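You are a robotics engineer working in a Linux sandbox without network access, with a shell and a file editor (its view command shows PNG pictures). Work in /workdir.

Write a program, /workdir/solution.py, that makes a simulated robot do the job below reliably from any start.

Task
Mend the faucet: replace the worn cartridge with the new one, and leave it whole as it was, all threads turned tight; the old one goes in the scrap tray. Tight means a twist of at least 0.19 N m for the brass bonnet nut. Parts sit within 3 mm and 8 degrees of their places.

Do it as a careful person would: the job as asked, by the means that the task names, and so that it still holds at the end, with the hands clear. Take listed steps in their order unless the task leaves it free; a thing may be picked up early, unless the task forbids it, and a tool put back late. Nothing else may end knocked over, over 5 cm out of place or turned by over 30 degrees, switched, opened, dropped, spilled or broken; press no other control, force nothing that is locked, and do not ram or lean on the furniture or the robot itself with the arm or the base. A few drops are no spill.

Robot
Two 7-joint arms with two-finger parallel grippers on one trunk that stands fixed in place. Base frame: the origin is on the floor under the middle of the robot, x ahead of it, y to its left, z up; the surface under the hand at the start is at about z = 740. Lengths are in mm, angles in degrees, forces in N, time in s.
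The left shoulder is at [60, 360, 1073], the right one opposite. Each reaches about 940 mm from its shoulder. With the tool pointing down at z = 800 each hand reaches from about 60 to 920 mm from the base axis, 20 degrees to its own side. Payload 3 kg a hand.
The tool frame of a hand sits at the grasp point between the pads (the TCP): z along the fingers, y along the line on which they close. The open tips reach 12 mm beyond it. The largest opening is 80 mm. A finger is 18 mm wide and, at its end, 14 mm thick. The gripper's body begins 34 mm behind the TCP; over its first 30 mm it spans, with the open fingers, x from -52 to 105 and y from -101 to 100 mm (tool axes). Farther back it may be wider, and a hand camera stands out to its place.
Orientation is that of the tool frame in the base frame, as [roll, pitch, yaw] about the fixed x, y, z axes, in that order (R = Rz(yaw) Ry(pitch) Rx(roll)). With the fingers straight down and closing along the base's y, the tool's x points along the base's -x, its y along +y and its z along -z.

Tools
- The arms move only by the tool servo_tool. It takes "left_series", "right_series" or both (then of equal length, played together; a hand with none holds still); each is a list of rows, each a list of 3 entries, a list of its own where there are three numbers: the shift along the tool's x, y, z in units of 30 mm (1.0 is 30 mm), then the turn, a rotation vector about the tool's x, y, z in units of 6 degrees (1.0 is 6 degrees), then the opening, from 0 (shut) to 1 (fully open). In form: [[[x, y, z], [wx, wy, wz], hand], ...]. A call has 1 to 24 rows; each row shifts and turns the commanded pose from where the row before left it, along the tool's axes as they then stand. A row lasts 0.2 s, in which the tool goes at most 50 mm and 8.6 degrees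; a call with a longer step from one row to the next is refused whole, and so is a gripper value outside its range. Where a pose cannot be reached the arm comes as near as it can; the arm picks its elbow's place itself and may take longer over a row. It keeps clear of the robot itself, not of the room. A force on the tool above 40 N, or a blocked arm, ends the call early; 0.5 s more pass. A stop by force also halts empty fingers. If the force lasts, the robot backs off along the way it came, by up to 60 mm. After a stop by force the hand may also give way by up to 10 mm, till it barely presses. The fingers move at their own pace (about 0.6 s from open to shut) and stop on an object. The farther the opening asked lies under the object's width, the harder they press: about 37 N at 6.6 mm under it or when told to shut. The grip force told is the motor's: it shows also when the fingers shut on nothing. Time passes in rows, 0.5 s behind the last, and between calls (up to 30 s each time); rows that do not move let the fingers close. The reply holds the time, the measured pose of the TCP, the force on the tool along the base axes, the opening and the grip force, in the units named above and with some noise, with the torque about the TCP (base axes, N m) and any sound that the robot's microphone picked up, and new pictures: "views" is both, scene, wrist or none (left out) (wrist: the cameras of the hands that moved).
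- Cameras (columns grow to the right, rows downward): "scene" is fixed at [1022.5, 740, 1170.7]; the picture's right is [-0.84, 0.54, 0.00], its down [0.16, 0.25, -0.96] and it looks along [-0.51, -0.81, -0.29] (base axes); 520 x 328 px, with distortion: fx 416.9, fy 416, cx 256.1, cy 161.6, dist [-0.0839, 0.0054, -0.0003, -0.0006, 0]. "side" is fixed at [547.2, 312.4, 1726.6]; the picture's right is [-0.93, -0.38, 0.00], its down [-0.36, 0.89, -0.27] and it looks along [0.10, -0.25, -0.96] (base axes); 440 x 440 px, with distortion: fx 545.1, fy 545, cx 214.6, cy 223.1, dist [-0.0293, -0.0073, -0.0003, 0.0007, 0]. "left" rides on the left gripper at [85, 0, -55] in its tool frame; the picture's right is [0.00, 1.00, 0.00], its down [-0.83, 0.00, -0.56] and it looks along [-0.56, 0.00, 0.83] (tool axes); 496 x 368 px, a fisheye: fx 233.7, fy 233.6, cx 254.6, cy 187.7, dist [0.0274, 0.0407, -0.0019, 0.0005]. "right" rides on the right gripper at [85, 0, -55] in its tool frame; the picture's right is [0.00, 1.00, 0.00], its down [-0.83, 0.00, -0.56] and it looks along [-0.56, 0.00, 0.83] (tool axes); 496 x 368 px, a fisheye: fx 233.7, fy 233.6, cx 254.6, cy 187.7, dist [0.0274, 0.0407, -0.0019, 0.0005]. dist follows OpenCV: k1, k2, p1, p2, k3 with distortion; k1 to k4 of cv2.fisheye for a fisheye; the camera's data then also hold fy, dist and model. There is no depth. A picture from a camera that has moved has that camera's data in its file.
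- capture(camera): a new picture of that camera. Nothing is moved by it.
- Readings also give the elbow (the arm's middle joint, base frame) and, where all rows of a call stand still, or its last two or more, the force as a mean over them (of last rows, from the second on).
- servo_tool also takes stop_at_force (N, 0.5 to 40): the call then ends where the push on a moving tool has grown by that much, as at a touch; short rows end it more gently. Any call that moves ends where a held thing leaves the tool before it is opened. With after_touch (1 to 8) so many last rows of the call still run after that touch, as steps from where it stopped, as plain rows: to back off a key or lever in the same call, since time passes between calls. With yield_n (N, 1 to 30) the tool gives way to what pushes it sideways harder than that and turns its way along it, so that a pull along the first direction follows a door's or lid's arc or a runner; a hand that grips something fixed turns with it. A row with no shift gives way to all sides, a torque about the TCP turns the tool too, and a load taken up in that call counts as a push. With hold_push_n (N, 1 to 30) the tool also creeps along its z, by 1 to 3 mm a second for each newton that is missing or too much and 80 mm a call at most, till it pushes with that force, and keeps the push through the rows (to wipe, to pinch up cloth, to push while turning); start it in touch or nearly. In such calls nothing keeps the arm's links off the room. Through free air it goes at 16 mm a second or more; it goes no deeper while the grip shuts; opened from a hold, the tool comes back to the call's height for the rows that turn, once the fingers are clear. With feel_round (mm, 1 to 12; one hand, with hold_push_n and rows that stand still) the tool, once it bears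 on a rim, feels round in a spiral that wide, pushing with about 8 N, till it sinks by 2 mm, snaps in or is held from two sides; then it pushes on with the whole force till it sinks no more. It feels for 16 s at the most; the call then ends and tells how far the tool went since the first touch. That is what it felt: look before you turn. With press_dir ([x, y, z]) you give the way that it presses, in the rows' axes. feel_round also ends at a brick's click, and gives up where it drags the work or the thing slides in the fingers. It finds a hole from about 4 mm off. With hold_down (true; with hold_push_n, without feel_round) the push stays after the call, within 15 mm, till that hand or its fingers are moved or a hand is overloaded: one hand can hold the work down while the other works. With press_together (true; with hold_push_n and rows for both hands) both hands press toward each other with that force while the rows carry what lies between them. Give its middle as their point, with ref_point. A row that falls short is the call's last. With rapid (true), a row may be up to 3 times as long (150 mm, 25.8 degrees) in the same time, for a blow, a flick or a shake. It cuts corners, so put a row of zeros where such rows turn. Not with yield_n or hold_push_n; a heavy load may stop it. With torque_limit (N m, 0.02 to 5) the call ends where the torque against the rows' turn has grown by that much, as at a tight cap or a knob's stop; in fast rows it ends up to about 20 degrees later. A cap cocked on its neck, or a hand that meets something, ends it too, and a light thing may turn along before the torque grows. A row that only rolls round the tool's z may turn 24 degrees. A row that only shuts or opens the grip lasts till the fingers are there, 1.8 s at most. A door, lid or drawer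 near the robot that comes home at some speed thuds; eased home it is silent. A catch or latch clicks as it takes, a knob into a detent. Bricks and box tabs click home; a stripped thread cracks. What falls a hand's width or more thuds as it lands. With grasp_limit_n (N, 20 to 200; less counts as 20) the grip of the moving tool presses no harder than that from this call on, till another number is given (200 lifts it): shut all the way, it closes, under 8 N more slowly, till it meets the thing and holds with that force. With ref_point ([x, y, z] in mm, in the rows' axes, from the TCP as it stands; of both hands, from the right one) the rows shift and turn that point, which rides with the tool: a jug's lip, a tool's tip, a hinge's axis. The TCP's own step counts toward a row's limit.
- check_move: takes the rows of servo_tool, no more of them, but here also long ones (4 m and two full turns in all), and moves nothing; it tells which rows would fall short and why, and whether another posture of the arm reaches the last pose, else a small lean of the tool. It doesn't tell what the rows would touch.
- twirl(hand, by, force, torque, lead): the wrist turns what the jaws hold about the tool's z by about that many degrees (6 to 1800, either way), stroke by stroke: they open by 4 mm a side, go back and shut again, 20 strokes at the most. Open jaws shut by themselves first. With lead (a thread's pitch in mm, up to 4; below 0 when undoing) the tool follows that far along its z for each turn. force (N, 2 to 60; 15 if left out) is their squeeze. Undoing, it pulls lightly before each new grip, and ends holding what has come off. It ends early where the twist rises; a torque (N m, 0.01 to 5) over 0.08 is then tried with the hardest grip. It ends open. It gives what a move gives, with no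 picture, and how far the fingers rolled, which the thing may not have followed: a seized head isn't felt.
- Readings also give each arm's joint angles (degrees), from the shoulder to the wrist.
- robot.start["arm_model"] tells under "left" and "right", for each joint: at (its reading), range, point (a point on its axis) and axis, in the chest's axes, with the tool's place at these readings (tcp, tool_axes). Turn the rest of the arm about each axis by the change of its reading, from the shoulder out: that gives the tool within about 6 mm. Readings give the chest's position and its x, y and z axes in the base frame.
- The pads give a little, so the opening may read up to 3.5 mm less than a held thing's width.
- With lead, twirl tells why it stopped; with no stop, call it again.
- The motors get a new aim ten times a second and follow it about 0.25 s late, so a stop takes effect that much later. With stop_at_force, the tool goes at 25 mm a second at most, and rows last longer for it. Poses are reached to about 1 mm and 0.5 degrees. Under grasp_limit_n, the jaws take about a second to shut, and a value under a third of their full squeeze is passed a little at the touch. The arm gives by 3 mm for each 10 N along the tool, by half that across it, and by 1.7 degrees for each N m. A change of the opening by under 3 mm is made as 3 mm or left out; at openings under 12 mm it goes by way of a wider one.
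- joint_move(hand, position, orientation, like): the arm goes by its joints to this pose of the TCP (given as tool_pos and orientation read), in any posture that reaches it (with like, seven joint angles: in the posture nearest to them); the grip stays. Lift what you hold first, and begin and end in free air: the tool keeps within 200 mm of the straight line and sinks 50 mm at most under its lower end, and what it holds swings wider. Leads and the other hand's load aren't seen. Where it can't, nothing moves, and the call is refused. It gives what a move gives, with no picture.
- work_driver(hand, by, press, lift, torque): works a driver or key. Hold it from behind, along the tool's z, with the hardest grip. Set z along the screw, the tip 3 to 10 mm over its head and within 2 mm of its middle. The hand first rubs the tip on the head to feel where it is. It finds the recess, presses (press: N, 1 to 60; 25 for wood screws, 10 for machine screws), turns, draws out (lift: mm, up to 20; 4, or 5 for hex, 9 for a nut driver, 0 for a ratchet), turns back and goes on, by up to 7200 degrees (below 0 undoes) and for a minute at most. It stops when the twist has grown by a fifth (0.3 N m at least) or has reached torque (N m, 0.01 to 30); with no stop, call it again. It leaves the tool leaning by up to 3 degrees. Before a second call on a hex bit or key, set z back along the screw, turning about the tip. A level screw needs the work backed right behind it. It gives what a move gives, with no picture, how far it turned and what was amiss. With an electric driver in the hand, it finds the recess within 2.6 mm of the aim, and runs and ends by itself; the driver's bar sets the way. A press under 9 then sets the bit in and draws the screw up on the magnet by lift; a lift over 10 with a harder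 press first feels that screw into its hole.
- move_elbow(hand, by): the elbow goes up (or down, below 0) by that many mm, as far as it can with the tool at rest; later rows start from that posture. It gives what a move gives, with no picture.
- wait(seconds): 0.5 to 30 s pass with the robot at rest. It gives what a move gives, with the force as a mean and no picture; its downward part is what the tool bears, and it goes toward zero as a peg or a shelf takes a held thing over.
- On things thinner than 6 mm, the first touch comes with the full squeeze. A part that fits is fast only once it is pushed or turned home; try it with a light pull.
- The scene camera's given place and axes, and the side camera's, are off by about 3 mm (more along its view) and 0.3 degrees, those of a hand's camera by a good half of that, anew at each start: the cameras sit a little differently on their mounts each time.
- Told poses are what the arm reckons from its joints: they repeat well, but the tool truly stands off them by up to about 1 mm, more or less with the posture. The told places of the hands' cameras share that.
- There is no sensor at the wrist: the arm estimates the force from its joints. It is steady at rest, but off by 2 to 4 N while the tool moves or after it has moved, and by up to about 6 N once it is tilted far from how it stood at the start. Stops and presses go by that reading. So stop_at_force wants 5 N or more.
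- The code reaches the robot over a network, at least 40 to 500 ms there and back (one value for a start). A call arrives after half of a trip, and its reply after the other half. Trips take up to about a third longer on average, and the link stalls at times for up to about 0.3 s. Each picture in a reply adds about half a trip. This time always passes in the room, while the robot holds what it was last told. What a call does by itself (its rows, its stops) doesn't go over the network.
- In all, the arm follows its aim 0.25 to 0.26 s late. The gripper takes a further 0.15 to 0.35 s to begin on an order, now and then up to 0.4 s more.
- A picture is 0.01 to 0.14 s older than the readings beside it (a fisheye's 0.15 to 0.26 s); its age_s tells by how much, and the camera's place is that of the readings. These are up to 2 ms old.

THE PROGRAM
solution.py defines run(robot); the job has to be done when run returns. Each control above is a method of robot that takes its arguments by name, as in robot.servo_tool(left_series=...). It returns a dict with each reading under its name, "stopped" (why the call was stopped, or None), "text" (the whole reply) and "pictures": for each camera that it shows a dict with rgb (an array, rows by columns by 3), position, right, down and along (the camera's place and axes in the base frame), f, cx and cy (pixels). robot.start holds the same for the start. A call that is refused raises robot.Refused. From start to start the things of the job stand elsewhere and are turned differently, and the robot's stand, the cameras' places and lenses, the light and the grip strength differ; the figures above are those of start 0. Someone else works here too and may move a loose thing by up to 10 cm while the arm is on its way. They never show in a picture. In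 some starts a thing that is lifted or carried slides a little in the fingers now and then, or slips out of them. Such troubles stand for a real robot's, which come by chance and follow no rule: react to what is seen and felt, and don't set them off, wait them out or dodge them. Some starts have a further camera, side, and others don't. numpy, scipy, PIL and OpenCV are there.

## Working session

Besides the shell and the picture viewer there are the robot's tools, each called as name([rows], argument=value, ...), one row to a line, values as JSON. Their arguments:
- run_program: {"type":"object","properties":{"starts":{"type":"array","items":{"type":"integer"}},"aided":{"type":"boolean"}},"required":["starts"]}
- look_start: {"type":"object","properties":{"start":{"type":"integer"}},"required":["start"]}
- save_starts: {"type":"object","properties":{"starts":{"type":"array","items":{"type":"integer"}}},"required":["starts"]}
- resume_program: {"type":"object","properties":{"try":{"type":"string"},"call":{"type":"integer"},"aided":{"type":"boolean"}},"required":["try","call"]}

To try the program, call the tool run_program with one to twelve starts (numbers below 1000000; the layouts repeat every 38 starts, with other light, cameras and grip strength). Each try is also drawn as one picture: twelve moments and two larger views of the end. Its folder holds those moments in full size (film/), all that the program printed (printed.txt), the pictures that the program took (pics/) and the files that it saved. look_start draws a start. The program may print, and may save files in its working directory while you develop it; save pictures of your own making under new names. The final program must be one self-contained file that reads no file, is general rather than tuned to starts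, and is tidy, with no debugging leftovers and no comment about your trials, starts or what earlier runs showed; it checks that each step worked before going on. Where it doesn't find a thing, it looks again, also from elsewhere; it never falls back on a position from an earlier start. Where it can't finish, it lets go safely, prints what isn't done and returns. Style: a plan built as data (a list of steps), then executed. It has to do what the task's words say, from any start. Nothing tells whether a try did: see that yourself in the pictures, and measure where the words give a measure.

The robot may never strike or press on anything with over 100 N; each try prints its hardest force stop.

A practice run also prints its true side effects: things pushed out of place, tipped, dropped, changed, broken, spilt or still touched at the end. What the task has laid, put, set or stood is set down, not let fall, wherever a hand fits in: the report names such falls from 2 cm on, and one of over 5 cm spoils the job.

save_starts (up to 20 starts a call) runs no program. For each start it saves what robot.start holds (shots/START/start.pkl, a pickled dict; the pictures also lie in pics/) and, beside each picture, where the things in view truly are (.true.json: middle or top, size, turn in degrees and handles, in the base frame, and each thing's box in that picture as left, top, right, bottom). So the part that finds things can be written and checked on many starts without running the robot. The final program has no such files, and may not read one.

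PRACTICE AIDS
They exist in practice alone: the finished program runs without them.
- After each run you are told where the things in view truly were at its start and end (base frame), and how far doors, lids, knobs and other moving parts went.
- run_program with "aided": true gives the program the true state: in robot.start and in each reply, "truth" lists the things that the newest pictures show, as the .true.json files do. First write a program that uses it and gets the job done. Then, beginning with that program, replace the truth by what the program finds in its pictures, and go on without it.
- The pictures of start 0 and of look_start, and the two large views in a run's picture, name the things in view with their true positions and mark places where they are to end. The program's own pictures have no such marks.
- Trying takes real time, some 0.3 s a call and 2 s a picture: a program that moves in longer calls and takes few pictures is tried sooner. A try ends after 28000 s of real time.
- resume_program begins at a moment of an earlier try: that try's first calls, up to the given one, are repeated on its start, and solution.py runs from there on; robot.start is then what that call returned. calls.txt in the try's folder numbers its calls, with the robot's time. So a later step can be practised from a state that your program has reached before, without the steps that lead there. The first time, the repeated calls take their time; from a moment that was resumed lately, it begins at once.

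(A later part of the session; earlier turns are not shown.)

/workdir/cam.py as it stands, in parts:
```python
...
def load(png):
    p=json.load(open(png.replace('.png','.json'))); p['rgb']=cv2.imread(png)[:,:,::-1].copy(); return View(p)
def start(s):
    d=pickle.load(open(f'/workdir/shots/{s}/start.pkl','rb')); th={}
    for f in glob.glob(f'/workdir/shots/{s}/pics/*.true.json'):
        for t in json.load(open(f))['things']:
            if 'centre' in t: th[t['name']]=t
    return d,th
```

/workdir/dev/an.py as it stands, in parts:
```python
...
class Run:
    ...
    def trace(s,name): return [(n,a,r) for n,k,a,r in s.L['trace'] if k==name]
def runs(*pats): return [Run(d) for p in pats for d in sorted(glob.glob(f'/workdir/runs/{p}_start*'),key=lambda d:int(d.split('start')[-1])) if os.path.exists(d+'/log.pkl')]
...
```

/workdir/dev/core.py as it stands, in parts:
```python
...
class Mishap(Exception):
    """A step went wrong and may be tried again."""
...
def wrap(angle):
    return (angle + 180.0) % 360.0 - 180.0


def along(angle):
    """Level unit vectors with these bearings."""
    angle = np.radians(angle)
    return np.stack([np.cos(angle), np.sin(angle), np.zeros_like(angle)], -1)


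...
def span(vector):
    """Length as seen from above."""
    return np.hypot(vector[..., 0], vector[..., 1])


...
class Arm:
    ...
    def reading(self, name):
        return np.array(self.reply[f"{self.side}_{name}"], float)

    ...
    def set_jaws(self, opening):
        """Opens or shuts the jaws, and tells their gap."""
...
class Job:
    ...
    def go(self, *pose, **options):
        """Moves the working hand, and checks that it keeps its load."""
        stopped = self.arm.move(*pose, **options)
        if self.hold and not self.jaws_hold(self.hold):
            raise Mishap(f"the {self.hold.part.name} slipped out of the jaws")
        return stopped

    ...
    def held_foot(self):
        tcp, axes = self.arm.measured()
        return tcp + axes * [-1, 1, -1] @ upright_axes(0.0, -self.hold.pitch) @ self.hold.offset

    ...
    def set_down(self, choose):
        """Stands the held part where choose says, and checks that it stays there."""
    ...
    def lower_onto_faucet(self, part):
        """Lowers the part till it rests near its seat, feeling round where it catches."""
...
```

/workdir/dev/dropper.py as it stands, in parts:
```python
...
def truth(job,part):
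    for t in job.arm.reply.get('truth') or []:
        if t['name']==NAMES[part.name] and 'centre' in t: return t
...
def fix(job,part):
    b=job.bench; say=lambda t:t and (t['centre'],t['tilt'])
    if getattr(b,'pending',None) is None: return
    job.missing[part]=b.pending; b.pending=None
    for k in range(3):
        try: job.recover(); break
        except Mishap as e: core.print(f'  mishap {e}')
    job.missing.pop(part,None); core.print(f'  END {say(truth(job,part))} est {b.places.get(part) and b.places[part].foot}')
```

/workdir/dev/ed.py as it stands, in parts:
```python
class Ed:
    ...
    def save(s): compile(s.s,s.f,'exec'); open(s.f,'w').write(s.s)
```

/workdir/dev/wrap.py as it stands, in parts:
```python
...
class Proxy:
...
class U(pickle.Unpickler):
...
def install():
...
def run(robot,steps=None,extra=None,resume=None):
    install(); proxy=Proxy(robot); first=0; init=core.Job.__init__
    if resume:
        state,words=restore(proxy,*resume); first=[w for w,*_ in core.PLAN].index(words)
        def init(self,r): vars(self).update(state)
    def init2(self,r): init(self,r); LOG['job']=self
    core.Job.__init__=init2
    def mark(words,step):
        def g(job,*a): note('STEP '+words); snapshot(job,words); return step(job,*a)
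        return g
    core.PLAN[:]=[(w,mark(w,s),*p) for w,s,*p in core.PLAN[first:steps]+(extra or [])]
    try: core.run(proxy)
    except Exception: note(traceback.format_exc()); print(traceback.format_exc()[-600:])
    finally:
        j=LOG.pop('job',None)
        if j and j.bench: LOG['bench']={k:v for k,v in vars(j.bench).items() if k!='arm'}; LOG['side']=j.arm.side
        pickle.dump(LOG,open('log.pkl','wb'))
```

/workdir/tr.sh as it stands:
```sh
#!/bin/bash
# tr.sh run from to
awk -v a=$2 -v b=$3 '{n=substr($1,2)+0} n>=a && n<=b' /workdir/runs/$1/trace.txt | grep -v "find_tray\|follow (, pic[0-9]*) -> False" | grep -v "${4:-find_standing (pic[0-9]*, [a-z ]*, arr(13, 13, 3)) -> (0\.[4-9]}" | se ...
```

```bash
cd /workdir; for d in runs/0{29,31,40,43}_start*; do grep -A1 "> grip (, new cartridge)" $d/trace.txt | grep -o " g[0-9.]* " | tr '\n' ' '; grep "best_pose (, new cartridge, 15)" $d/trace.txt | tail -1 | grep -o "\], .*" | tr '\n' ' '; grep "peak_yaw" $d/trace.txt | awk '{print $NF}' | tr '\n' ' '; echo $d; done
```

```text
 g9.0  73.05 43.99 266.06 44.05 runs/029_start10
 g9.0  44.97 277.57 45.05 runs/029_start13
 g9.0  29.98 77.56 89.96 runs/029_start17
 g9.0   g9.0  44.93 43.97 331.42 44.04 runs/029_start19
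 g9.0  73.99 74.07 305.50 runs/029_start2
runs/029_start31
0.01 -0.02 runs/031_start11
 g8.8  332.92 46.95 runs/031_start12
 g9.0  74.07 146.14 45.03 runs/031_start14
 g9.0  15.01 15.99 131.09 45.06 runs/031_start15
 g9.0  15.06 196.70 44.94 runs/031_start16
 g9.1  75.96 75.04 75.06 40.78 45.04 runs/031_start3
 g9.0  121.00 122.02 268.70 120.02 90.02 runs/031_start4
 g9.0  314.99 314.96 236.28 44.03 runs/031_start5
 g9.1  229.05 runs/031_start6
 g9.0  298.98 268.98 58.68 2.03 runs/031_start7
 g9.0  134.01 314.06 52.65 46.04 runs/031_start8
 g8.8  45.02 45.98 155.60 44.05 runs/031_start9
 g8.8  29.97 29.97 317.16 -0.06 runs/040_start11
 g9.0  45.95 45.06 242.78 45.94 runs/040_start18
60.95 60.06 runs/040_start20
 g9.0  315.95 314.96 144.04 44.95 runs/040_start21
 g9.1  224.94 224.94 193.02 45.02 runs/040_start22
 g8.9  45.03 314.06 158.56 46.06 runs/040_start23
 g9.0  104.99 104.99 202.22 43.06 runs/040_start24
 g9.0  225.02 224.99 352.86 runs/040_start25
 g9.0  134.03 225.04 274.40 45.96 runs/040_start26
 g8.9  106.01 207.42 44.94 runs/040_start27
 g9.0  74.95 74.96 226.75 45.00 runs/040_start28
 g9.1  229.37 45.03 runs/040_start6
 g12.6  219.28 90.07 runs/043_start20
```

```bash
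cd /workdir; cat > e1.py <<'E'
from dev.ed import Ed
e=Ed()
e.rep('''            if abs(turn) > WRIST_PLAY + 5 or abs(self.hold.pitch) > (9 if attempt < 2 else STEEP) or spare < -1:
                self.set_down(self.bench.parking_pose)
                continue
''','''            if part.jaw_step == 90 and arm.reading("finger_gap") > part.width + 0.8:  # the jaws have its stem's corners
                self.start_afresh(part)
                continue
            if abs(turn) > WRIST_PLAY + 5 or abs(self.hold.pitch) > (9 if attempt < 2 else STEEP) or spare < -1:
                self.set_down(self.bench.parking_pose)
                continue
''')
e.rep('''    def bring_to_faucet(self, part):
''','''    def start_afresh(self, part):
        """Stands the held part on the bench, where its yaw will be read anew."""
        self.set_down(self.bench.parking_pose)
        self.bench.places[part] = self.bench.places[part]._replace(yaw=None)

    def bring_to_faucet(self, part):
''')
e.rep('''        if part.jaw_step > 15:
            self.set_down(self.bench.parking_pose)
            self.bench.places[part] = self.bench.places[part]._replace(yaw=None)
''','''        if part.jaw_step > 15:
            self.start_afresh(part)
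''')
e.rep('''        if part.push:
            self.go(self.arm.pos - (part.slack + part.push / 2) * UP, step=1.2, loaded=True, stop_at_force=part.push)
        self.check_seated(part)
''','''        if part.push:
            self.push_home(part)
        self.check_seated(part)
''')
e.rep('''    def check_seated(self, part):
''','''    def push_home(self, part):
        """Pushes the held part down, harder each time, till it is in its seat; the dome snaps in there."""
        for force, step in ((part.push, 1.2), (FIRM_PUSH, 1.5), (FIRM_PUSH, 3.5)):
            self.go(self.arm.pos - (part.slack + force / 2) * UP, step=step, loaded=True, stop_at_force=force)
            home = self.held_foot()[2] < part.seat + 2.2
            if home and (part is not DOME or "snap" in self.arm.reply["text"]):
                return
        if not home:
            raise Mishap(f"the {part.name} does not go home")

    def check_seated(self, part):
''')
e.rep('''FREE_TWIST, TIGHT, FULL_TWIST = 0.11, 0.26, 0.40
''','''FREE_TWIST, TIGHT, FULL_TWIST = 0.11, 0.26, 0.40
FIRM_PUSH = 35.0  # N
''')
e.save()
E
python3 e1.py; python3 - <<'E'
from dev.an import *
r=Run('040_start26'); print(r.L['calls'][168][2]['text']); print(r.L['calls'][323][2]['text']); print([(n,w) for n,w,_ in r.L['snaps']])
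E
cat > solution.py <<'E'
import sys; sys.path.insert(0,'/workdir/dev')
import wrap as W
def run(robot): W.run(robot,steps=8,resume=('040_start26',RES))
E
```

```text
time_s: 297.3
left_tool_pos: [619.6, 10.1, 871.1]
left_orientation: [-179.9, 0.2, -135.1]
left_wrist_force: [0.2, -0.6, 0.0]
left_torque: [0.07, -0.09, 0.26]
left_finger_gap: 9.0
left_grip_force: 43.1
left_joint angles: [38.6, 33.5, -7.2, 101.9, 5.4, 44.9, 73.6]
left_elbow: [256.0, 217.1, 1291.1]
right_tool_pos: [480.2, -359.4, 1279.5]
right_orientation: [179.6, 0.0, -135.1]
right_wrist_force: [-1.3, 0.2, -0.8]
right_torque: [0.28, -0.09, 0.07]
right_finger_gap: 80.0
right_grip_force: 0.0
right_joint angles: [8.7, -23.5, -6.7, 112.0, -2.3, 91.6, -42.4]
right_elbow: [10.9, -377.1, 1395.9]
left joints allow a turn about the tool's z of: [310.0, -70.0]
chest position: [0.1, 0.1, 1073.0]
chest axes: [[1.0, 0.0, 0.0], [0.0, 1.0, 0.0], [0.0, 0.0, 1.0]]
stopped in row 12 (left hand): the force on the tool changed by as much as was asked; the commanded pose now lies on the row's line, as far along as the tool got
time_s: 560.8
left_tool_pos: [618.8, 10.6, 848.3]
left_orientation: [179.9, -0.3, 89.7]
left_wrist_force: [-5.0, 1.2, 0.5]
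left_torque: [-0.09, 0.06, 0.06]
left_finger_gap: 55.0
left_grip_force: 42.9
left_joint angles: [16.4, 37.0, 17.2, 101.5, -15.4, 43.9, -48.7]
left_elbow: [295.9, 264.8, 1278.0]
right_tool_pos: [480.1, -359.3, 1279.5]
right_orientation: [179.6, 0.0, -135.1]
right_wrist_force: [-0.8, 0.0, -1.1]
right_torque: [0.16, -0.04, 0.06]
right_finger_gap: 80.0
right_grip_force: 0.1
right_joint angles: [8.7, -23.5, -6.7, 112.0, -2.3, 91.6, -42.4]
right_elbow: [11.0, -377.1, 1395.9]
left joints allow a turn about the tool's z of: [180.0, -200.0]
chest position: [0.0, 0.2, 1073.0]
chest axes: [[1.0, 0.0, 0.0001], [0.0, 1.0, -0.0001], [-0.0001, 0.0001, 1.0]]
heard: snap
stops so far: 1, the hardest at 40 N
stopped in row 11 (left hand): the force on the tool changed by as much as was asked; the commanded pose now lies on the row's line, as far along as the tool got
[(26, 'take off the lever'), (44, 'take off the dome'), (61, 'unscrew the nut'), (112, 'take off the ring'), (129, 'put the worn cartridge in the tray'), (146, 'push in the new cartridge'), (172, 'put the ring back'), (191, 'put the nut back'), (208, 'tighten the nut'), (307, 'push the dome back on'), (327, 'push the lever back on'), (348, 'take the hand away')]
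```

```bash
cd /workdir; sed -i 's/RES/146/' solution.py; cat solution.py
```

```text
import sys; sys.path.insert(0,'/workdir/dev')
import wrap as W
def run(robot): W.run(robot,steps=8,resume=('040_start26',146))
```

resume_program(try="040_start26", call=146, aided=true)

```text
start 26: the program ran to its end; ended at 337 s after 47 calls; force stops 0; side effects: none; picture: runs/044_start26/film.png
truly, at the start (base frame, mm): new cartridge middle [614.0, -111.0, 777.0], turned 94.0 degrees; faucet lever middle [644.0, 36.0, 879.0], turned -135.0 degrees; chrome dome middle [619.0, 11.0, 834.0], turned -135.0 degrees; scrap tray top [683.0, 177.0, 744.0], turned -163.0 degrees; scrap tray middle [683.0, 177.0, 752.0], turned -163.0 degrees; blue liner tile middle [745.0, 321.0, 748.0], turned -45.0 degrees; green tile middle [764.0, 391.0, 745.0], turned -135.0 degrees
truly, at the end (base frame, mm): new cartridge middle [620.0, 9.0, 839.0], turned -135.0 degrees; limit ring middle [618.0, 11.0, 845.0], turned -135.0 degrees; faucet lever middle [439.0, -27.0, 760.0], turned 45.0 degrees; brass bonnet nut middle [524.0, -86.0, 761.0], turned -2.0 degrees; chrome dome middle [548.0, 95.0, 764.0], turned -105.0 degrees; worn cartridge middle [685.0, 173.0, 781.0], turned -150.0 degrees; scrap tray top [683.0, 177.0, 744.0], turned -163.0 degrees; scrap tray middle [683.0, 177.0, 752.0], turned -163.0 degrees; faucet leaflet middle [911.0, -46.0, 873.0], turned -132.0 degrees; blue liner tile middle [841.0, 226.0, 748.0], turned -45.0 degrees; blue liner tile middle [745.0, 321.0, 748.0], turned -45.0 degrees; long white tile middle [894.0, 261.0, 745.0], turned -45.0 degrees; patterned tile middle [820.0, 335.0, 745.0], turned 45.0 degrees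; green tile middle [764.0, 391.0, 745.0], turned -135.0 degrees
[193] The faucet is mended.
```

```bash
cd /workdir; ./tr.sh 044_start26 164 175 | cut -c1-190; ./tr.sh 040_start26 164 172 | cut -c1-190
```

```text
[164]    mv4 t284.4 [616.4, -110.7, 934.9] [-179.9, -0.1, 94.1] F[-1.2, -0.6, -0.3] Tz0.27 g9.0   
[165]    mv19 t289.0 [619.6, 9.7, 934.9] [-179.8, 0.0, -135.6] F[-0.8, -1.1, -3.0] Tz0.08 g9.0   
[166] find_held (pic166, Hold(new cartridge,[ -0.  -0. -64.],p0.0,y360.0), [619.6   9.7 934.9]) -> (0.56, [ -0.6   -0.07 -64.  ], 0.18) 0.6s
[166] Hold(new cartridge,[ -0.6   -0.07 -64.  ],p0.2,y360.0)
[167]    mv1 t290.7 [619.6, 9.6, 934.8] [-179.8, 0.0, -135.1] F[-0.3, -1.9, -1.6] Tz0.05 g9.0   
[168]    mv12 t293.9 [619.3, 10.1, 887.9] [-180.0, 0.4, -135.2] F[-0.6, -0.5, 0.6] Tz0.37 g9.0 {'saf': 7}  
[169]    mv1 t294.7 [619.3, 10.2, 886.9] [179.9, 0.4, -135.2] F[-1.8, -0.1, -0.7] Tz0.36 g9.0   
[170]    mv11 t297.3 [619.1, 10.5, 871.1] [-179.8, 0.0, -135.2] F[-1.4, -0.3, 0.2] Tz0.19 g9.0 {'saf': 7} STOP row 9 : force 
[171]    mv20 t301.4 [619.6, 10.4, 866.0] [-179.9, -0.1, -135.2] F[-1.2, 0.2, 0.0] Tz0.29 g9.0 {'saf': 26} STOP row 17 : force 
[171] > check_seated (, new cartridge)
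[171] > release ()
[172]    mv1 t302.5 [619.6, 10.4, 865.9] [-179.9, 0.0, -135.2] F[-1.6, 0.0, -1.0] Tz0.28 g25.0   
[173]    mv3 t303.8 [619.6, 10.5, 915.7] [-179.9, 0.0, -135.1] F[0.1, 0.6, -0.5] Tz0.1 g25.0   
[174] find_standing (pic174, new cartridge) -> (0.62, [619.44   9.75 802.  ])
[174] STEP put the ring back
[174] > lower_onto_faucet (, ring)
[174] > take (, ring)
[175]    mv1 t305.5 [619.5, 10.6, 934.4] [-179.9, 0.0, -135.1] F[-0.3, -1.6, -1.1] Tz0.15 g56.2   
[175] best_pose (, ring, 15) -> ([668.54 295.74 754.5 ], -45.21, 0.00)
[164] find_held (pic164, Hold(new cartridge,[ -0.  -0. -64.],p0.0,y360.0), [619.8  10.  935. ]) -> (0.58, [ -0.28  -0.1  -63.97], 0.49) 0.6s
[164] Hold(new cartridge,[ -0.28  -0.1  -63.97],p0.5,y360.0)
[165]    mv1 t287.6 [618.8, 9.7, 934.9] [179.8, 0.7, -135.2] F[-0.3, -2.1, -0.8] Tz0.16 g9.0   
[166]    mv12 t290.6 [619.5, 10.3, 888.6] [179.8, 0.7, -135.2] F[-0.3, 0.6, 0.3] Tz0.08 g9.0 {'saf': 7}  
[167]    mv1 t291.6 [619.5, 10.5, 886.9] [179.8, 0.7, -135.2] F[-0.1, -0.2, 0.2] Tz0.01 g9.0   
[168]    mv11 t294.1 [619.5, 10.2, 871.1] [180.0, 0.2, -135.2] F[0.0, -0.4, -0.1] Tz0.26 g9.0 {'saf': 7} STOP row 9 : force 
[169]    mv20 t297.3 [619.6, 10.1, 871.1] [-179.9, 0.2, -135.1] F[0.2, -0.6, 0.0] Tz0.26 g9.0 {'saf': 26} STOP row 12 : force 
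[169] > check_seated (, new cartridge)
[169] > release ()
[170]    mv1 t298.4 [619.6, 10.1, 871.0] [-180.0, 0.2, -135.2] F[-0.5, -0.4, 0.3] Tz0.26 g25.0   
[171]    mv3 t299.7 [619.1, 10.7, 920.4] [-179.9, 0.2, -135.1] F[-0.4, 0.5, -0.7] Tz0.09 g25.0   
[172] find_standing (pic172, new cartridge) -> (0.57, [620.99  11.93 802.  ])
[172] STEP put the ring back
[172] > lower_onto_faucet (, ring)
[172] > take (, ring)
```

```bash
cd /workdir; cat > solution.py <<'E'
import sys; sys.path.insert(0,'/workdir/dev')
import wrap as W, core as C
def test(job,part):
    job.lower_onto_faucet(part)
    for force,step in ((12,1.2),(35,1.5),(35,3.5),(35,3.5),(35,1.5)):
        job.go(job.arm.pos-(part.slack+force/2)*C.UP,step=step,loaded=True,stop_at_force=force); print(force,step,job.held_foot(),job.arm.reply['text'].split('\n')[-2:])
    job.check_seated(part)
def run(robot): W.run(robot,steps=6,resume=('040_start26',146),extra=[('t',test,C.NEW)])
E
```

```text
(no output)
```

resume_program(try="040_start26", call=146, aided=true)

```text
start 26: the program ran to its end; ended at 432 s after 99 calls; force stops 4, the hardest at 48 N; side effects: none; picture: runs/045_start26/film.png
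truly, at the start (base frame, mm): new cartridge middle [614.0, -111.0, 777.0], turned 94.0 degrees; faucet lever middle [644.0, 36.0, 879.0], turned -135.0 degrees; chrome dome middle [619.0, 11.0, 834.0], turned -135.0 degrees; scrap tray top [683.0, 177.0, 744.0], turned -163.0 degrees; scrap tray middle [683.0, 177.0, 752.0], turned -163.0 degrees; blue liner tile middle [745.0, 321.0, 748.0], turned -45.0 degrees; green tile middle [764.0, 391.0, 745.0], turned -135.0 degrees
truly, at the end (base frame, mm): new cartridge middle [690.0, -73.0, 777.0], turned -135.0 degrees; limit ring middle [667.0, 299.0, 744.0], turned -135.0 degrees; faucet lever middle [439.0, -27.0, 760.0], turned 45.0 degrees; brass bonnet nut middle [524.0, -86.0, 761.0], turned -2.0 degrees; chrome dome middle [548.0, 95.0, 764.0], turned -105.0 degrees; worn cartridge middle [685.0, 173.0, 781.0], turned -150.0 degrees; scrap tray top [683.0, 177.0, 744.0], turned -163.0 degrees; faucet leaflet middle [911.0, -46.0, 873.0], turned -132.0 degrees; scrap tray middle [683.0, 177.0, 752.0], turned -163.0 degrees; blue liner tile middle [841.0, 226.0, 748.0], turned -45.0 degrees
0.46] ['stops so far: 1, the hardest at 47 N', "stopped in row 15 (left hand): the force on the tool changed by as much as was asked; the commanded pose now lies on the row's line, as far along as the tool got"]
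35 3.5 [620.98   8.92 800.34] ['stops so far: 1, the hardest at 47 N', "stopped in row 7 (left hand): the force on the tool changed by as much as was asked; the commanded pose now lies on the row's line, as far along as the tool got"]
[194] While trying to t: the arm was stopped (stopped in row 7 (left hand): the force on the tool passed its limit at 46 N (the readings are from after the stop); the commanded pose is now the measured one)
12 1.2 [619.33   9.78 804.28] ['stops so far: 2, the hardest at 47 N', "stopped in row 8 (left hand): the force on the tool changed by as much as was asked; the commanded pose now lies on the row's line, as far along as the tool got"]
35 1.5 [620.29   9.18 801.69] ['stops so far: 2, the hardest at 47 N', "stopped in row 15 (left hand): the force on the tool changed by as much as was asked; the commanded pose now lies on the row's line, as far along as the tool got"]
35 3.5 [620.55   8.98 801.69] ['stops so far: 2, the hardest at 47 N', "stopped in row 7 (left hand): the force on the tool changed by as much as was asked; the commanded pose now lies on the row's line, as far along as the tool got"]
[214] While trying to t: the arm was stopped (stopped in row 7 (left hand): the force on the tool passed its limit at 46 N (the readings are from after the stop); the commanded pose is now the measured one)
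12 1.2 [619.77   9.42 800.8 ] ['stops so far: 3, the hardest at 47 N', "stopped in row 12 (left hand): the force on the tool changed by as much as was asked; the commanded pose now lies on the row's line, as far along as the tool got"]
35 1.5 [620.55   8.7  800.62] ['stops so far: 3, the hardest at 47 N', "stopped in row 14 (left hand): the force on the tool changed by as much as was asked; the commanded pose now lies on the row's line, as far along as the tool got"]
35 3.5 [620.93   8.96 800.71] ['stops so far: 3, the hardest at 47 N', "stopped in row 7 (left hand): the force on the tool changed by as much as was asked; the commanded pose now lies on the row's line, as far along as the tool got"]
[234] While trying to t: the arm was stopped (stopped in row 7 (left hand): the force on the tool passed its limit at 48 N (the readings are from after the stop); the commanded pose is now the measured one)
[245] Not done: t.
```

```bash
cd /workdir; cat > e1.py <<'E'
from dev.ed import Ed
e=Ed()
e.rep('''            if stopped and "asked" not in stopped:
''','''            if stopped and "asked" not in stopped and not ("its limit" in stopped and "stop_at_force" in options):
''')
e.rep('''                if "torque_limit" in options:
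''','''                if "now the measured one" in stopped:
''')
e.rep("(FIRM_PUSH, 3.5))","(FIRM_PUSH, 3.0))")
e.save()
E
python3 e1.py; cat > t40.py <<'E'
from dev.an import *
import re
rows=[]
for r in runs('029','031','040','041','043'):
    tr=open(r.d+'/trace.txt').read()
    known={}
    for n in range(1,len(r.L['calls'])+1):
        for name in NAMES:
            t=r.truth(n,name)
            if t: known.setdefault(name,[]).append((n,t))
    for m in re.finditer(r'find_standing \(pic(\d+), ([a-z ]+), arr\(([\d, ]+)\)\) -> \(([\d.]+), \[([^\]]+)\]',tr):
        n,name,shape,score,foot=int(m[1]),m[2],m[3],float(m[4]),np.array(m[5].split(),float)
        size=int(shape.split(',')[0]); kind='near' if shape.startswith('13, 13') else 'far' if 1000<size<40000 else None
        if not kind or name not in known: continue
        k,t=min(known[name],key=lambda x:abs(x[0]-n)); c=np.array(t['centre'])
        if name=='lever': c=c-35*along(np.array(t['yaw']+180.))
        rows.append((r.name,n,name,kind,score,span(c-foot),k-n,foot))
import pickle; pickle.dump(rows,open('/tmp/rows.pkl','wb'))
for kind in('near','far'):
    R=[x for x in rows if x[3]==kind]; print(kind,len(R))
    for lo,hi in ((0,.25),(.25,.3),(.3,.33),(.33,.36),(.36,.4),(.4,.42),(.42,.46),(.46,.5),(.5,.55),(.55,.6),(.6,1)):
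        E=np.array([x[5] for x in R if lo<=x[4]<hi]); print('  ',lo,hi,len(E),'err>3.5:',(E>3.5).sum(),'>6:',(E>6).sum(),'>20:',(E>20).sum())
for x in rows:
    if (x[3]=='far' and x[4]>=0.40) or (x[3]=='near' and x[4]>=0.33 and x[5]>5): print(*x[:5],round(x[5],1),x[6],x[7])
E
python3 t40.py
```

```text
near 1545
   0 0.25 67 err>3.5: 30 >6: 21 >20: 1
   0.25 0.3 32 err>3.5: 10 >6: 2 >20: 0
   0.3 0.33 23 err>3.5: 5 >6: 2 >20: 0
   0.33 0.36 38 err>3.5: 4 >6: 1 >20: 0
   0.36 0.4 66 err>3.5: 1 >6: 0 >20: 0
   0.4 0.42 32 err>3.5: 3 >6: 1 >20: 0
   0.42 0.46 108 err>3.5: 4 >6: 0 >20: 0
   0.46 0.5 151 err>3.5: 7 >6: 0 >20: 0
   0.5 0.55 186 err>3.5: 9 >6: 0 >20: 0
   0.55 0.6 199 err>3.5: 1 >6: 0 >20: 0
   0.6 1 643 err>3.5: 4 >6: 1 >20: 0
far 223
   0 0.25 88 err>3.5: 82 >6: 79 >20: 66
   0.25 0.3 64 err>3.5: 52 >6: 49 >20: 43
   0.3 0.33 41 err>3.5: 26 >6: 23 >20: 19
   0.33 0.36 15 err>3.5: 11 >6: 11 >20: 11
   0.36 0.4 8 err>3.5: 8 >6: 7 >20: 4
   0.4 0.42 2 err>3.5: 2 >6: 2 >20: 2
   0.42 0.46 1 err>3.5: 1 >6: 1 >20: 1
   0.46 0.5 1 err>3.5: 0 >6: 0 >20: 0
   0.5 0.55 1 err>3.5: 1 >6: 1 >20: 1
   0.55 0.6 0 err>3.5: 0 >6: 0 >20: 0
   0.6 1 2 err>3.5: 0 >6: 0 >20: 0
029_start2 140 lever near 0.34 8.4 0 [471.15  -3.12 740.  ]
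029_start2 151 nut near 0.65 6.0 0 [692.79 313.66 740.  ]
029_start2 378 worn cartridge far 0.42 79.7 0 [728.27 118.57 740.  ]
029_start10 135 ring near 0.52 5.3 0 [ 578.01 -238.1   740.  ]
031_start4 177 lever far 0.5 101.7 0 [ 763.71 -165.61  757.  ]
031_start4 180 lever far 0.48 0.5 0 [ 707.08 -250.05  740.  ]
031_start5 170 ring far 0.76 1.1 0 [581.63 185.99 740.  ]
031_start6 165 lever far 0.4 98.9 0 [ 602.44 -122.92  757.  ]
031_start6 223 worn cartridge near 0.5 5.3 0 [566.89 107.6  744.  ]
031_start6 267 worn cartridge near 0.51 5.7 0 [566.65 108.41 744.  ]
031_start6 271 worn cartridge near 0.54 5.5 0 [567.13 107.65 744.  ]
031_start6 273 worn cartridge near 0.53 5.4 0 [567.12 107.47 744.  ]
031_start6 293 worn cartridge near 0.47 5.3 0 [566.65 107.85 744.  ]
031_start6 347 worn cartridge near 0.52 5.5 0 [567.24 107.58 744.  ]
031_start6 369 worn cartridge near 0.48 5.4 0 [567.14 107.52 744.  ]
031_start6 372 ring far 0.77 0.9 0 [730.62 151.29 740.  ]
040_start24 123 lever near 0.41 6.1 0 [454.6   26.29 740.  ]
040_start24 125 lever near 0.42 5.8 0 [453.98  26.46 740.  ]
040_start24 155 lever far 0.4 39.8 0 [485.95   4.97 740.  ]
```

```bash
cd /workdir; cat > e1.py <<'E'
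from dev.ed import Ed
e=Ed()
e.rep('''# The share of a part's outline that has to show: to be worth a look, at its known place, or elsewhere.
GLIMPSED, FOUND, SURE = 0.2, 0.33, 0.42
''','''# The share of a part's outline that has to show: to be worth a look, at its known place, or elsewhere.
GLIMPSED, FOUND, SURE = 0.2, 0.33, 0.53
''')
e.save()
E
python3 e1.py; for d in runs/0{29,31,40}_start*; do grep "new cartridge, arr([0-9]\{5,6\}, 3)" $d/trace.txt | head -7 | grep -o "> (0\.[0-9]*" | cut -c4- | sort -r | head -3 | tr '\n' ' '; echo $d; done; cat > dev/stub_drop.py <<'E'
import sys; sys.path.insert(0,'/workdir/dev')
import wrap as W, dropper, core as C
def run(robot): W.run(robot,steps=1,extra=[(f'{f.__name__} {p.name}',f,p) for p in (C.LEVER,C.DOME,C.NEW) for f in (dropper.topple,dropper.fix)])
E
grep STEP runs/037_start9/trace.txt runs/037_start12/trace.txt runs/037_start21/trace.txt runs/036_start9/trace.txt; grep -h "DROP" runs/03[67]_start*/trace.txt
```

```text
0.79 0.79 0.76 runs/029_start10
0.86 0.74 0.73 runs/029_start13
0.77 0.72 0.71 runs/029_start17
0.74 0.63 0.55 runs/029_start19
0.79 0.76 0.72 runs/029_start2
0.73 0.69 0.68 runs/029_start31
0.77 0.74 0.73 runs/031_start11
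0.80 0.79 0.74 runs/031_start12
0.87 0.76 0.73 runs/031_start14
0.84 0.83 0.73 runs/031_start15
0.75 0.74 0.73 runs/031_start16
0.80 0.78 0.70 runs/031_start3
0.68 0.65 0.48 runs/031_start4
0.78 0.70 0.69 runs/031_start5
0.69 0.67 0.59 runs/031_start6
0.76 0.75 0.73 runs/031_start7
0.75 0.64 0.60 runs/031_start8
0.74 0.74 0.73 runs/031_start9
0.73 0.73 0.73 runs/040_start11
0.71 0.68 0.60 runs/040_start18
0.76 0.73 0.69 runs/040_start20
0.75 0.68 0.62 runs/040_start21
0.78 0.74 0.62 runs/040_start22
0.77 0.74 0.73 runs/040_start23
0.75 0.72 0.71 runs/040_start24
0.76 0.75 0.73 runs/040_start25
0.79 0.75 0.75 runs/040_start26
0.77 0.72 0.72 runs/040_start27
0.79 0.75 0.69 runs/040_start28
0.72 0.70 0.65 runs/040_start6
runs/037_start9/trace.txt:[0] STEP find the faucet, the tray and the new cartridge
runs/037_start9/trace.txt:[26] STEP topple lever
runs/037_start9/trace.txt:[43] STEP fix lever
runs/037_start9/trace.txt:[395] STEP topple dome
runs/037_start9/trace.txt:[412] STEP fix dome
runs/037_start9/trace.txt:[461] STEP topple new cartridge
runs/037_start9/trace.txt:[484] STEP fix new cartridge
runs/037_start12/trace.txt:[0] STEP find the faucet, the tray and the new cartridge
runs/037_start12/trace.txt:[26] STEP topple lever
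runs/037_start12/trace.txt:[43] STEP fix lever
runs/037_start12/trace.txt:[89] STEP topple dome
runs/037_start12/trace.txt:[107] STEP fix dome
runs/037_start12/trace.txt:[107] STEP topple new cartridge
runs/037_start12/trace.txt:[131] STEP fix new cartridge
runs/037_start21/trace.txt:[0] STEP find the faucet, the tray and the new cartridge
runs/037_start21/trace.txt:[26] STEP topple lever
runs/037_start21/trace.txt:[43] STEP fix lever
runs/037_start21/trace.txt:[51] STEP topple dome
runs/037_start21/trace.txt:[68] STEP fix dome
runs/037_start21/trace.txt:[68] STEP topple new cartridge
runs/037_start21/trace.txt:[92] STEP fix new cartridge
runs/036_start9/trace.txt:[0] STEP find the faucet, the tray and the new cartridge
runs/036_start9/trace.txt:[26] STEP drop
runs/036_start9/trace.txt:[74] STEP drop
[42] PRINT DROP lever lean -90.0 -> ([569.0, 31.0, 754.0], 174)
[105] PRINT DROP new cartridge lean -75.0 -> ([203.0, -162.0, 16.0], 90)
[43] PRINT DROP lever lean -135.0 -> ([570.0, -249.0, 754.0], 174)
[107] PRINT DROP dome lean -80.0 -> None
[131] PRINT DROP new cartridge lean -130.0 -> None
[43] PRINT DROP lever lean -135.0 -> ([529.0, -17.0, 760.0], 0)
[68] PRINT DROP dome lean -80.0 -> None
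[92] PRINT DROP new cartridge lean -75.0 -> None
[43] PRINT DROP lever lean -135.0 -> ([592.0, -145.0, 758.0], 90)
[412] PRINT DROP dome lean -80.0 -> ([457.0, -60.0, 768.0], 90)
[484] PRINT DROP new cartridge lean -130.0 -> ([542.0, -239.0, 756.0], 90)
```

```bash
cd /workdir; cat >> dev/wrap.py <<'E'
def which(robot,*options):
    for run,call in options:
        rep=U(open(f'/workdir/runs/{run}/log.pkl','rb')).load()['calls'][call-1][2]
        if all(np.allclose(rep[k],robot.start[k],atol=3) for k in ('left_tool_pos','right_tool_pos')): return run,call
    raise SystemExit('no resume point')
E
cat > solution.py <<'E'
import sys; sys.path.insert(0,'/workdir/dev')
import wrap as W, dropper, core as C
def run(robot):
    res=W.which(robot,('037_start9',43),('037_start9',484),('037_start12',43),('037_start9',412))
    parts={43:[C.LEVER],484:[C.NEW],412:[C.DOME]}[res[1]]
    W.run(robot,steps=1,resume=res,extra=[(f'{f.__name__} {p.name}',f,p) for p in parts for f in (dropper.topple,dropper.fix)])
E
python3 - <<'E'
from dev.an import *
for run,call in (('037_start9',43),('037_start9',484),('037_start12',43),('037_start9',412)):
    c=Run(run).L['calls'][call-1]; print(c[0],list(c[2])[:4])
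E
sed -n '/^def run/,/^    def init2/p' dev/wrap.py
```

```text
capture ['stopped', 'text', 'taken', 'truth']
capture ['stopped', 'text', 'taken', 'truth']
capture ['stopped', 'text', 'taken', 'truth']
capture ['stopped', 'text', 'taken', 'truth']
def run(robot,steps=None,extra=None,resume=None):
    install(); proxy=Proxy(robot); first=0; init=core.Job.__init__
    if resume:
        state,words=restore(proxy,*resume); first=[w for w,*_ in core.PLAN].index(words)
        def init(self,r): vars(self).update(state)
    def init2(self,r): init(self,r); LOG['job']=self
```

```bash
cd /workdir; python3 - <<'E'
from dev.ed import Ed
e=Ed('/workdir/dev/wrap.py')
e.rep("    install(); proxy=Proxy(robot); first=0; init=core.Job.__init__\n","    install(); proxy=Proxy(robot); first=0; init=core.Job.__init__; core.PLAN[:]=core.PLAN[:steps]+(extra or [])\n")
e.rep("core.PLAN[first:steps]+(extra or [])]","core.PLAN[first:]]")
e.rep("        if all(np.allclose(rep[k],robot.start[k],atol=3) for k in ('left_tool_pos','right_tool_pos')): return run,call",
"""        if 'left_tool_pos' in rep:
            if all(np.allclose(rep[k],robot.start.get(k,0),atol=3) for k in ('left_tool_pos','right_tool_pos')): return run,call
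        elif all(c in robot.start['pictures'] and np.allclose(p['position'],robot.start['pictures'][c]['position'],atol=5) for c,p in rep['pictures'].items()): return run,call""")
e.save()
E
```

```text
(no output)
```

resume_program(try="037_start12", call=43, aided=true)

```text
start 12: the program ran to its end; ended at 1273 s after 388 calls; force stops 0; side effects: mixer lever on the floor; picture: runs/046_start12/film.png
truly, at the start (base frame, mm): new cartridge middle [597.0, -69.0, 777.0], turned 156.0 degrees; faucet lever middle [714.0, -106.0, 879.0], turned -135.0 degrees; chrome dome middle [689.0, -131.0, 834.0], turned -135.0 degrees; scrap tray top [700.0, 50.0, 744.0], turned -131.0 degrees; scrap tray middle [700.0, 50.0, 752.0], turned -131.0 degrees
truly, at the end (base frame, mm): new cartridge middle [597.0, -69.0, 777.0], turned 156.0 degrees; faucet lever middle [-50.0, -728.0, 18.0], turned 27.0 degrees; chrome dome middle [689.0, -131.0, 834.0], turned -135.0 degrees; worn cartridge middle [691.0, -132.0, 839.0], turned -135.0 degrees; scrap tray top [700.0, 50.0, 744.0], turned -131.0 degrees; faucet leaflet middle [1004.0, -258.0, 873.0], turned -145.0 degrees; scrap tray middle [700.0, 50.0, 752.0], turned -131.0 degrees; blue liner tile middle [911.0, 84.0, 748.0], turned -45.0 degrees; long white tile middle [965.0, 119.0, 745.0], turned -45.0 degrees
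[199]   mishap the lever is not to be seen
[311]   mishap the lever is not to be seen
[431]   mishap the lever is not to be seen
[431]   END ([-50.0, -728.0, 18.0], 90) est None
[431] The faucet is mended.
```

```bash
cd /workdir; ./tr.sh 046_start12 43 110 | cut -c1-230 | grep -v "find_standing" | head -70; python3 - <<'E'
from dev.an import *
r=Run('046_start12'); last=None
for n in range(40,120):
    t=r.truth(n,'lever')
    if t and (t['centre'],t['tilt'])!=last: last=(t['centre'],t['tilt']); print(n,last,t['yaw'])
E
```

```text
[43] STEP fix lever
[43] > stand_up (, lever)
[43] > locate (, lever)
[44]    mv11 t72.2 [601.0, -163.0, 934.6] [-179.9, 0.1, 20.3] F[-0.3, -0.6, -1.1] Tz-0.22 g79.6   
[46]    mv15 t75.8 [573.6, -221.1, 935.1] [179.9, 0.0, -75.1] F[1.8, 1.1, -1.7] Tz-0.32 g79.6   
[48]    mv14 t79.3 [515.8, -193.6, 935.3] [-179.8, 0.0, -160.0] F[1.9, -0.1, -2.4] Tz-0.24 g79.6   
[50]    mv14 t82.8 [543.3, -136.2, 935.3] [-179.9, 0.1, 114.9] F[-1.6, -1.6, -1.6] Tz-0.17 g79.6   
[51] find_lying ((pic45, pic47, pic49, pic51), lever) -> (0.46, Pose([ 604.17 -263.26  755.66] tilt172 top>161 x[-0.9   0.4   0.15])) 6.8s
[52]    mv5 t91.3 [596.0, -219.0, 934.2] [179.9, -0.3, 104.6] F[-0.2, 1.0, -0.2] Tz-0.24 g79.6   
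[54]    mv14 t94.8 [560.1, -271.7, 935.5] [179.9, -0.1, -170.1] F[1.5, -0.4, -1.5] Tz-0.24 g79.6   
[56]    mv14 t98.3 [611.6, -307.6, 934.1] [180.0, 0.2, -84.5] F[-1.0, 0.5, 0.5] Tz-0.19 g79.6   
[58]    mv15 t102.0 [649.1, -254.8, 935.0] [179.6, -0.1, 10.2] F[0.1, -4.3, -1.3] Tz-0.09 g79.6   
[59] find_lying ((pic53, pic55, pic57, pic59), lever) -> (0.42, Pose([ 603.43 -263.23  755.74] tilt173 top>121 x[-0.91  0.39  0.11])) 2.7s
[59] > tip (, lever, Pose([ 603.43 -263.23  755.74] tilt173 top>121 x[-0.91  0.39  0.11]))
[60]    check_move None every row is in reach
[60] best_pose (, lever, 10) -> ([ 602.68 -264.03  769.68], -18.00, 32.00) 0.6s
[60] lying_grasp (, lever, Pose([ 603.43 -263.23  755.74] tilt173 top>121 x[-0.91  0.39  0.11])) -> (([ 602.68 -264.03  769.68], -18.00, 32.00), Catch(lever,[ 7.    0.99 12.07],up[0.61 0.09 0.79],lean
[61]    mv24 t112.0 [610.2, -262.6, 935.6] [179.8, 0.0, -168.5] F[1.7, 0.8, -0.3] Tz-0.1 g62.6   
[62]    mv4 t113.4 [602.4, -263.7, 935.2] [-179.8, 0.0, 161.9] F[1.3, 0.0, -0.5] Tz-0.22 g62.6   
[63]    mv6 t115.1 [602.9, -263.7, 935.3] [179.8, 31.9, 161.6] F[1.1, -0.8, -1.1] Tz-0.04 g62.6   
[64]    mv3 t116.5 [603.5, -264.0, 846.8] [179.7, 32.0, 162.1] F[-0.3, -0.2, -1.3] Tz-0.15 g62.6   
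[65]    mv20 t121.0 [603.9, -264.6, 770.3] [-179.6, 31.9, 162.0] F[0.4, -0.5, -0.3] Tz0.01 g62.6 {'saf': 7}  
[66]    mv1 t122.9 [603.9, -264.3, 769.8] [180.0, 31.9, 161.8] F[0.8, -0.3, -0.4] Tz-0.09 g45.2   
[66] > let_down ()
[67]    mv5 t124.6 [604.0, -264.3, 935.0] [180.0, 31.9, 161.8] F[-0.8, -1.3, -4.5] Tz-0.07 g45.2   
[68]    mv5 t126.1 [603.3, -263.9, 934.5] [-179.8, -0.1, 161.9] F[-0.3, -1.7, -0.2] Tz-0.2 g45.2   
[69]    check_move None every row is in reach
[69] best_pose (, lever, 20) -> ([ 582.36 -226.55  764.39], 140.00, -52.00)
[70]    mv22 t132.2 [582.0, -226.3, 935.4] [-179.9, -0.2, -40.1] F[-0.3, -2.4, -1.7] Tz-0.13 g45.2   
[71]    mv8 t134.4 [582.7, -227.0, 934.9] [-179.7, -51.9, -40.3] F[-0.3, -1.0, -1.9] Tz-0.05 g45.2   
[73]    mv3 t135.8 [581.7, -226.4, 855.8] [179.6, -52.0, -39.2] F[0.3, 0.0, -0.1] Tz-0.21 g45.2   
[74]    mv22 t140.8 [582.4, -226.6, 770.0] [179.6, -51.9, -39.8] F[1.2, 1.9, -0.7] Tz-0.19 g45.2 {'saf': 7}  
[75]    mv8 t142.9 [582.3, -226.3, 763.7] [179.5, -52.2, -39.7] F[0.6, -0.7, -1.6] Tz-0.11 g45.2 {'saf': 7} STOP row 8 : force 
[76]    mv1 t144.0 [582.3, -226.5, 763.7] [-179.7, -52.0, -40.3] F[0.1, 0.0, -1.6] Tz-0.14 g57.1   
[77]    mv6 t145.8 [582.3, -226.4, 763.7] [-179.7, -52.0, -40.3] F[0.1, 0.1, -1.6] Tz-0.15 g57.1   
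[77] > locate (, lever)
[78]    mv5 t147.4 [582.5, -227.1, 934.9] [-179.8, -51.9, -40.3] F[-0.3, -1.1, -1.6] Tz-0.1 g57.1   ['heard: thud']
[79]    mv7 t149.4 [582.4, -226.3, 934.9] [-179.9, 0.1, -39.9] F[0.7, -1.9, -0.4] Tz-0.2 g57.1   
[80]    mv10 t152.0 [625.6, -215.3, 935.0] [179.7, 0.3, 14.2] F[0.4, -0.9, -0.1] Tz-0.11 g57.1   
[82]    mv15 t155.7 [593.6, -270.0, 935.0] [-179.7, -0.2, -80.3] F[0.5, -1.3, 0.1] Tz-0.17 g57.1   
[84]    mv14 t159.2 [539.1, -237.6, 934.8] [-179.8, 0.1, -165.7] F[-0.1, -1.0, 1.3] Tz-0.1 g57.1   
[86]    mv14 t162.6 [571.0, -182.8, 934.8] [-179.9, -0.2, 109.1] F[1.9, -2.2, 2.8] Tz-0.17 g57.1   
[87] find_lying ((pic81, pic83, pic85, pic87), lever) -> (0.14, Pose([ 643.61 -164.19  779.7 ] tilt87 top>45 x[-0.49  0.44  0.76])) 6.5s
[88]    mv6 t171.0 [582.6, -226.0, 1050.2] [179.9, 0.0, 104.7] F[-1.5, -0.2, -3.0] Tz-0.27 g57.1   
[90]    mv14 t174.5 [582.5, -226.4, 1049.7] [179.9, -0.2, -165.7] F[-0.7, -0.8, -1.3] Tz-0.17 g57.1   
[92]    mv14 t178.0 [582.2, -226.7, 1050.2] [-179.9, 0.1, -75.7] F[-0.8, -0.6, -1.0] Tz-0.17 g57.1   
[94]    mv14 t181.5 [582.3, -226.9, 1050.0] [179.9, 0.0, 14.4] F[2.4, -1.0, -1.2] Tz-0.16 g57.1   
[95] find_lying ((pic89, pic91, pic93, pic95), lever) -> (0.22, Pose([752.7   13.78 747.48] tilt91 top>-21 x[-0.35 -0.93  0.13])) 16.6s
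[96]    mv12 t201.3 [764.8, 19.3, 934.6] [-179.8, -0.1, 28.1] F[0.6, -0.7, 0.0] Tz-0.19 g57.1   
[98]    mv15 t205.0 [774.4, -25.6, 935.2] [179.8, 0.1, -65.0] F[0.7, 0.2, -0.2] Tz-0.24 g57.1   
[100]    mv14 t208.5 [712.7, -8.0, 935.4] [-179.7, 0.0, -151.4] F[0.1, -1.4, -1.5] Tz-0.16 g57.1   
[102]    mv14 t211.9 [731.2, 52.8, 934.6] [179.9, 0.0, 121.4] F[-1.6, -1.4, 0.3] Tz-0.15 g57.1   
[103] find_lying ((pic97, pic99, pic101, pic103), lever) -> (0.12, Pose([737.81  -2.7  760.32] tilt89 top>134 x[0.55 0.53 0.65])) 2.6s
[103] find_lying ((pic89, pic91, pic93, pic95), lever) -> (0.24, Pose([696.75  18.11 767.45] tilt82 top>-132 x[-0.73  0.61 -0.32])) 15.9s
[104]    mv4 t232.0 [673.9, 56.5, 934.8] [179.9, 0.1, 124.2] F[1.1, -1.5, -1.9] Tz-0.25 g57.1   
[106]    mv14 t235.5 [658.5, -4.6, 935.1] [-180.0, -0.1, -149.4] F[0.6, 0.5, -1.3] Tz-0.08 g57.1   
[108]    mv14 t238.9 [720.1, -20.0, 934.9] [179.9, 0.2, -62.8] F[-0.7, 0.9, 0.2] Tz-0.15 g57.1   
[110]    mv15 t242.6 [735.5, 40.7, 934.9] [179.9, 0.1, 30.8] F[0.3, -1.3, -0.1] Tz-0.13 g57.1   
40 ([570.0, -249.0, 754.0], 174) -24.0
67 ([570.0, -250.0, 919.0], 174) -24.0
68 ([567.0, -248.0, 940.0], 142) -25.0
69 ([567.0, -248.0, 941.0], 142) -25.0
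70 ([609.0, -253.0, 941.0], 142) 133.0
71 ([594.0, -242.0, 968.0], 90) 50.0
73 ([594.0, -241.0, 889.0], 90) 49.0
74 ([594.0, -241.0, 803.0], 90) 49.0
75 ([594.0, -241.0, 797.0], 90) 46.0
76 ([584.0, -253.0, 795.0], 90) 49.0
78 ([-23.0, -704.0, 26.0], 86) 29.0
79 ([-50.0, -728.0, 18.0], 90) 27.0
```

```bash
cd /workdir; cat > e1.py <<'E'
from dev.ed import Ed
e=Ed()
e.rep('''        self.arm.set_jaws(min(hold.width + 12, 80))
        self.go(rest=5)
''','''        self.arm.set_jaws(min(hold.width + 12, 80))
        self.go(rest=5)
        self.go(self.arm.pos - 50 * self.arm.reckoned[1][:, 2], step=4.0, rest=4)
''')
e.save()
E
python3 e1.py; sed -i 's/for k in range(3):/for k in range(2):/' dev/dropper.py
```

```text
(no output)
```

resume_program(try="037_start12", call=43, aided=true)

```text
start 12: the program ran to its end; ended at 259 s after 84 calls; force stops 0; side effects: mixer lever is still touched; picture: runs/047_start12/film.png
truly, at the start (base frame, mm): new cartridge middle [597.0, -69.0, 777.0], turned 156.0 degrees; faucet lever middle [714.0, -106.0, 879.0], turned -135.0 degrees; chrome dome middle [689.0, -131.0, 834.0], turned -135.0 degrees; scrap tray top [700.0, 50.0, 744.0], turned -131.0 degrees; scrap tray middle [700.0, 50.0, 752.0], turned -131.0 degrees
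truly, at the end (base frame, mm): new cartridge middle [597.0, -69.0, 777.0], turned 156.0 degrees; faucet lever middle [559.0, -180.0, 918.0], turned -81.0 degrees; brass bonnet nut middle [689.0, -131.0, 833.0], turned -135.0 degrees; chrome dome middle [689.0, -131.0, 834.0], turned -135.0 degrees; worn cartridge middle [691.0, -132.0, 839.0], turned -135.0 degrees; scrap tray top [700.0, 50.0, 744.0], turned -131.0 degrees; scrap tray middle [700.0, 50.0, 752.0], turned -131.0 degrees
[120]   mishap the arm was stopped (out of reach)
[127]   mishap the arm was stopped (out of reach)
[127]   END ([559.0, -180.0, 918.0], 23) est None
[127] The faucet is mended.
```

resume_program(try="037_start9", call=43, aided=true)

```text
start 9: the program ran to its end; ended at 362 s after 127 calls; force stops 0; side effects: none; picture: runs/048_start9/film.png
truly, at the start (base frame, mm): new cartridge middle [510.0, -20.0, 777.0], turned -27.0 degrees; faucet lever middle [644.0, -35.0, 879.0], turned -135.0 degrees; chrome dome middle [619.0, -60.0, 834.0], turned -135.0 degrees; scrap tray top [717.0, 122.0, 744.0], turned -132.0 degrees; blue liner tile middle [745.0, 250.0, 748.0], turned -45.0 degrees; scrap tray middle [717.0, 122.0, 752.0], turned -132.0 degrees; green tile middle [764.0, 320.0, 745.0], turned -135.0 degrees; patterned tile middle [820.0, 264.0, 745.0], turned 45.0 degrees; green tile middle [820.0, 376.0, 745.0], turned -135.0 degrees; blue liner tile middle [841.0, 155.0, 748.0], turned -45.0 degrees
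truly, at the end (base frame, mm): new cartridge middle [510.0, -20.0, 777.0], turned -27.0 degrees; limit ring middle [619.0, -60.0, 844.0], turned -135.0 degrees; faucet lever middle [570.0, 75.0, 760.0], turned 104.0 degrees; brass bonnet nut middle [619.0, -60.0, 833.0], turned -135.0 degrees; chrome dome middle [619.0, -60.0, 834.0], turned -135.0 degrees; worn cartridge middle [620.0, -61.0, 839.0], turned -135.0 degrees; scrap tray top [717.0, 122.0, 744.0], turned -132.0 degrees; scrap tray middle [717.0, 122.0, 752.0], turned -132.0 degrees; blue liner tile middle [745.0, 250.0, 748.0], turned -45.0 degrees; blue liner tile middle [841.0, 155.0, 748.0], turned -45.0 degrees; green tile middle [764.0, 320.0, 745.0], turned -135.0 degrees; patterned tile middle [820.0, 264.0, 745.0], turned 45.0 degrees; long white tile middle [894.0, 190.0, 745.0], turned -45.0 degrees
[65]   mishap the arm was stopped (stopped in row 4 (left hand): the held thing left the tool; the commanded pose is now the measured one)
[170]   END ([570.0, 75.0, 760.0], 0) est [562.01 108.77 740.  ]
[170] The faucet is mended.
```

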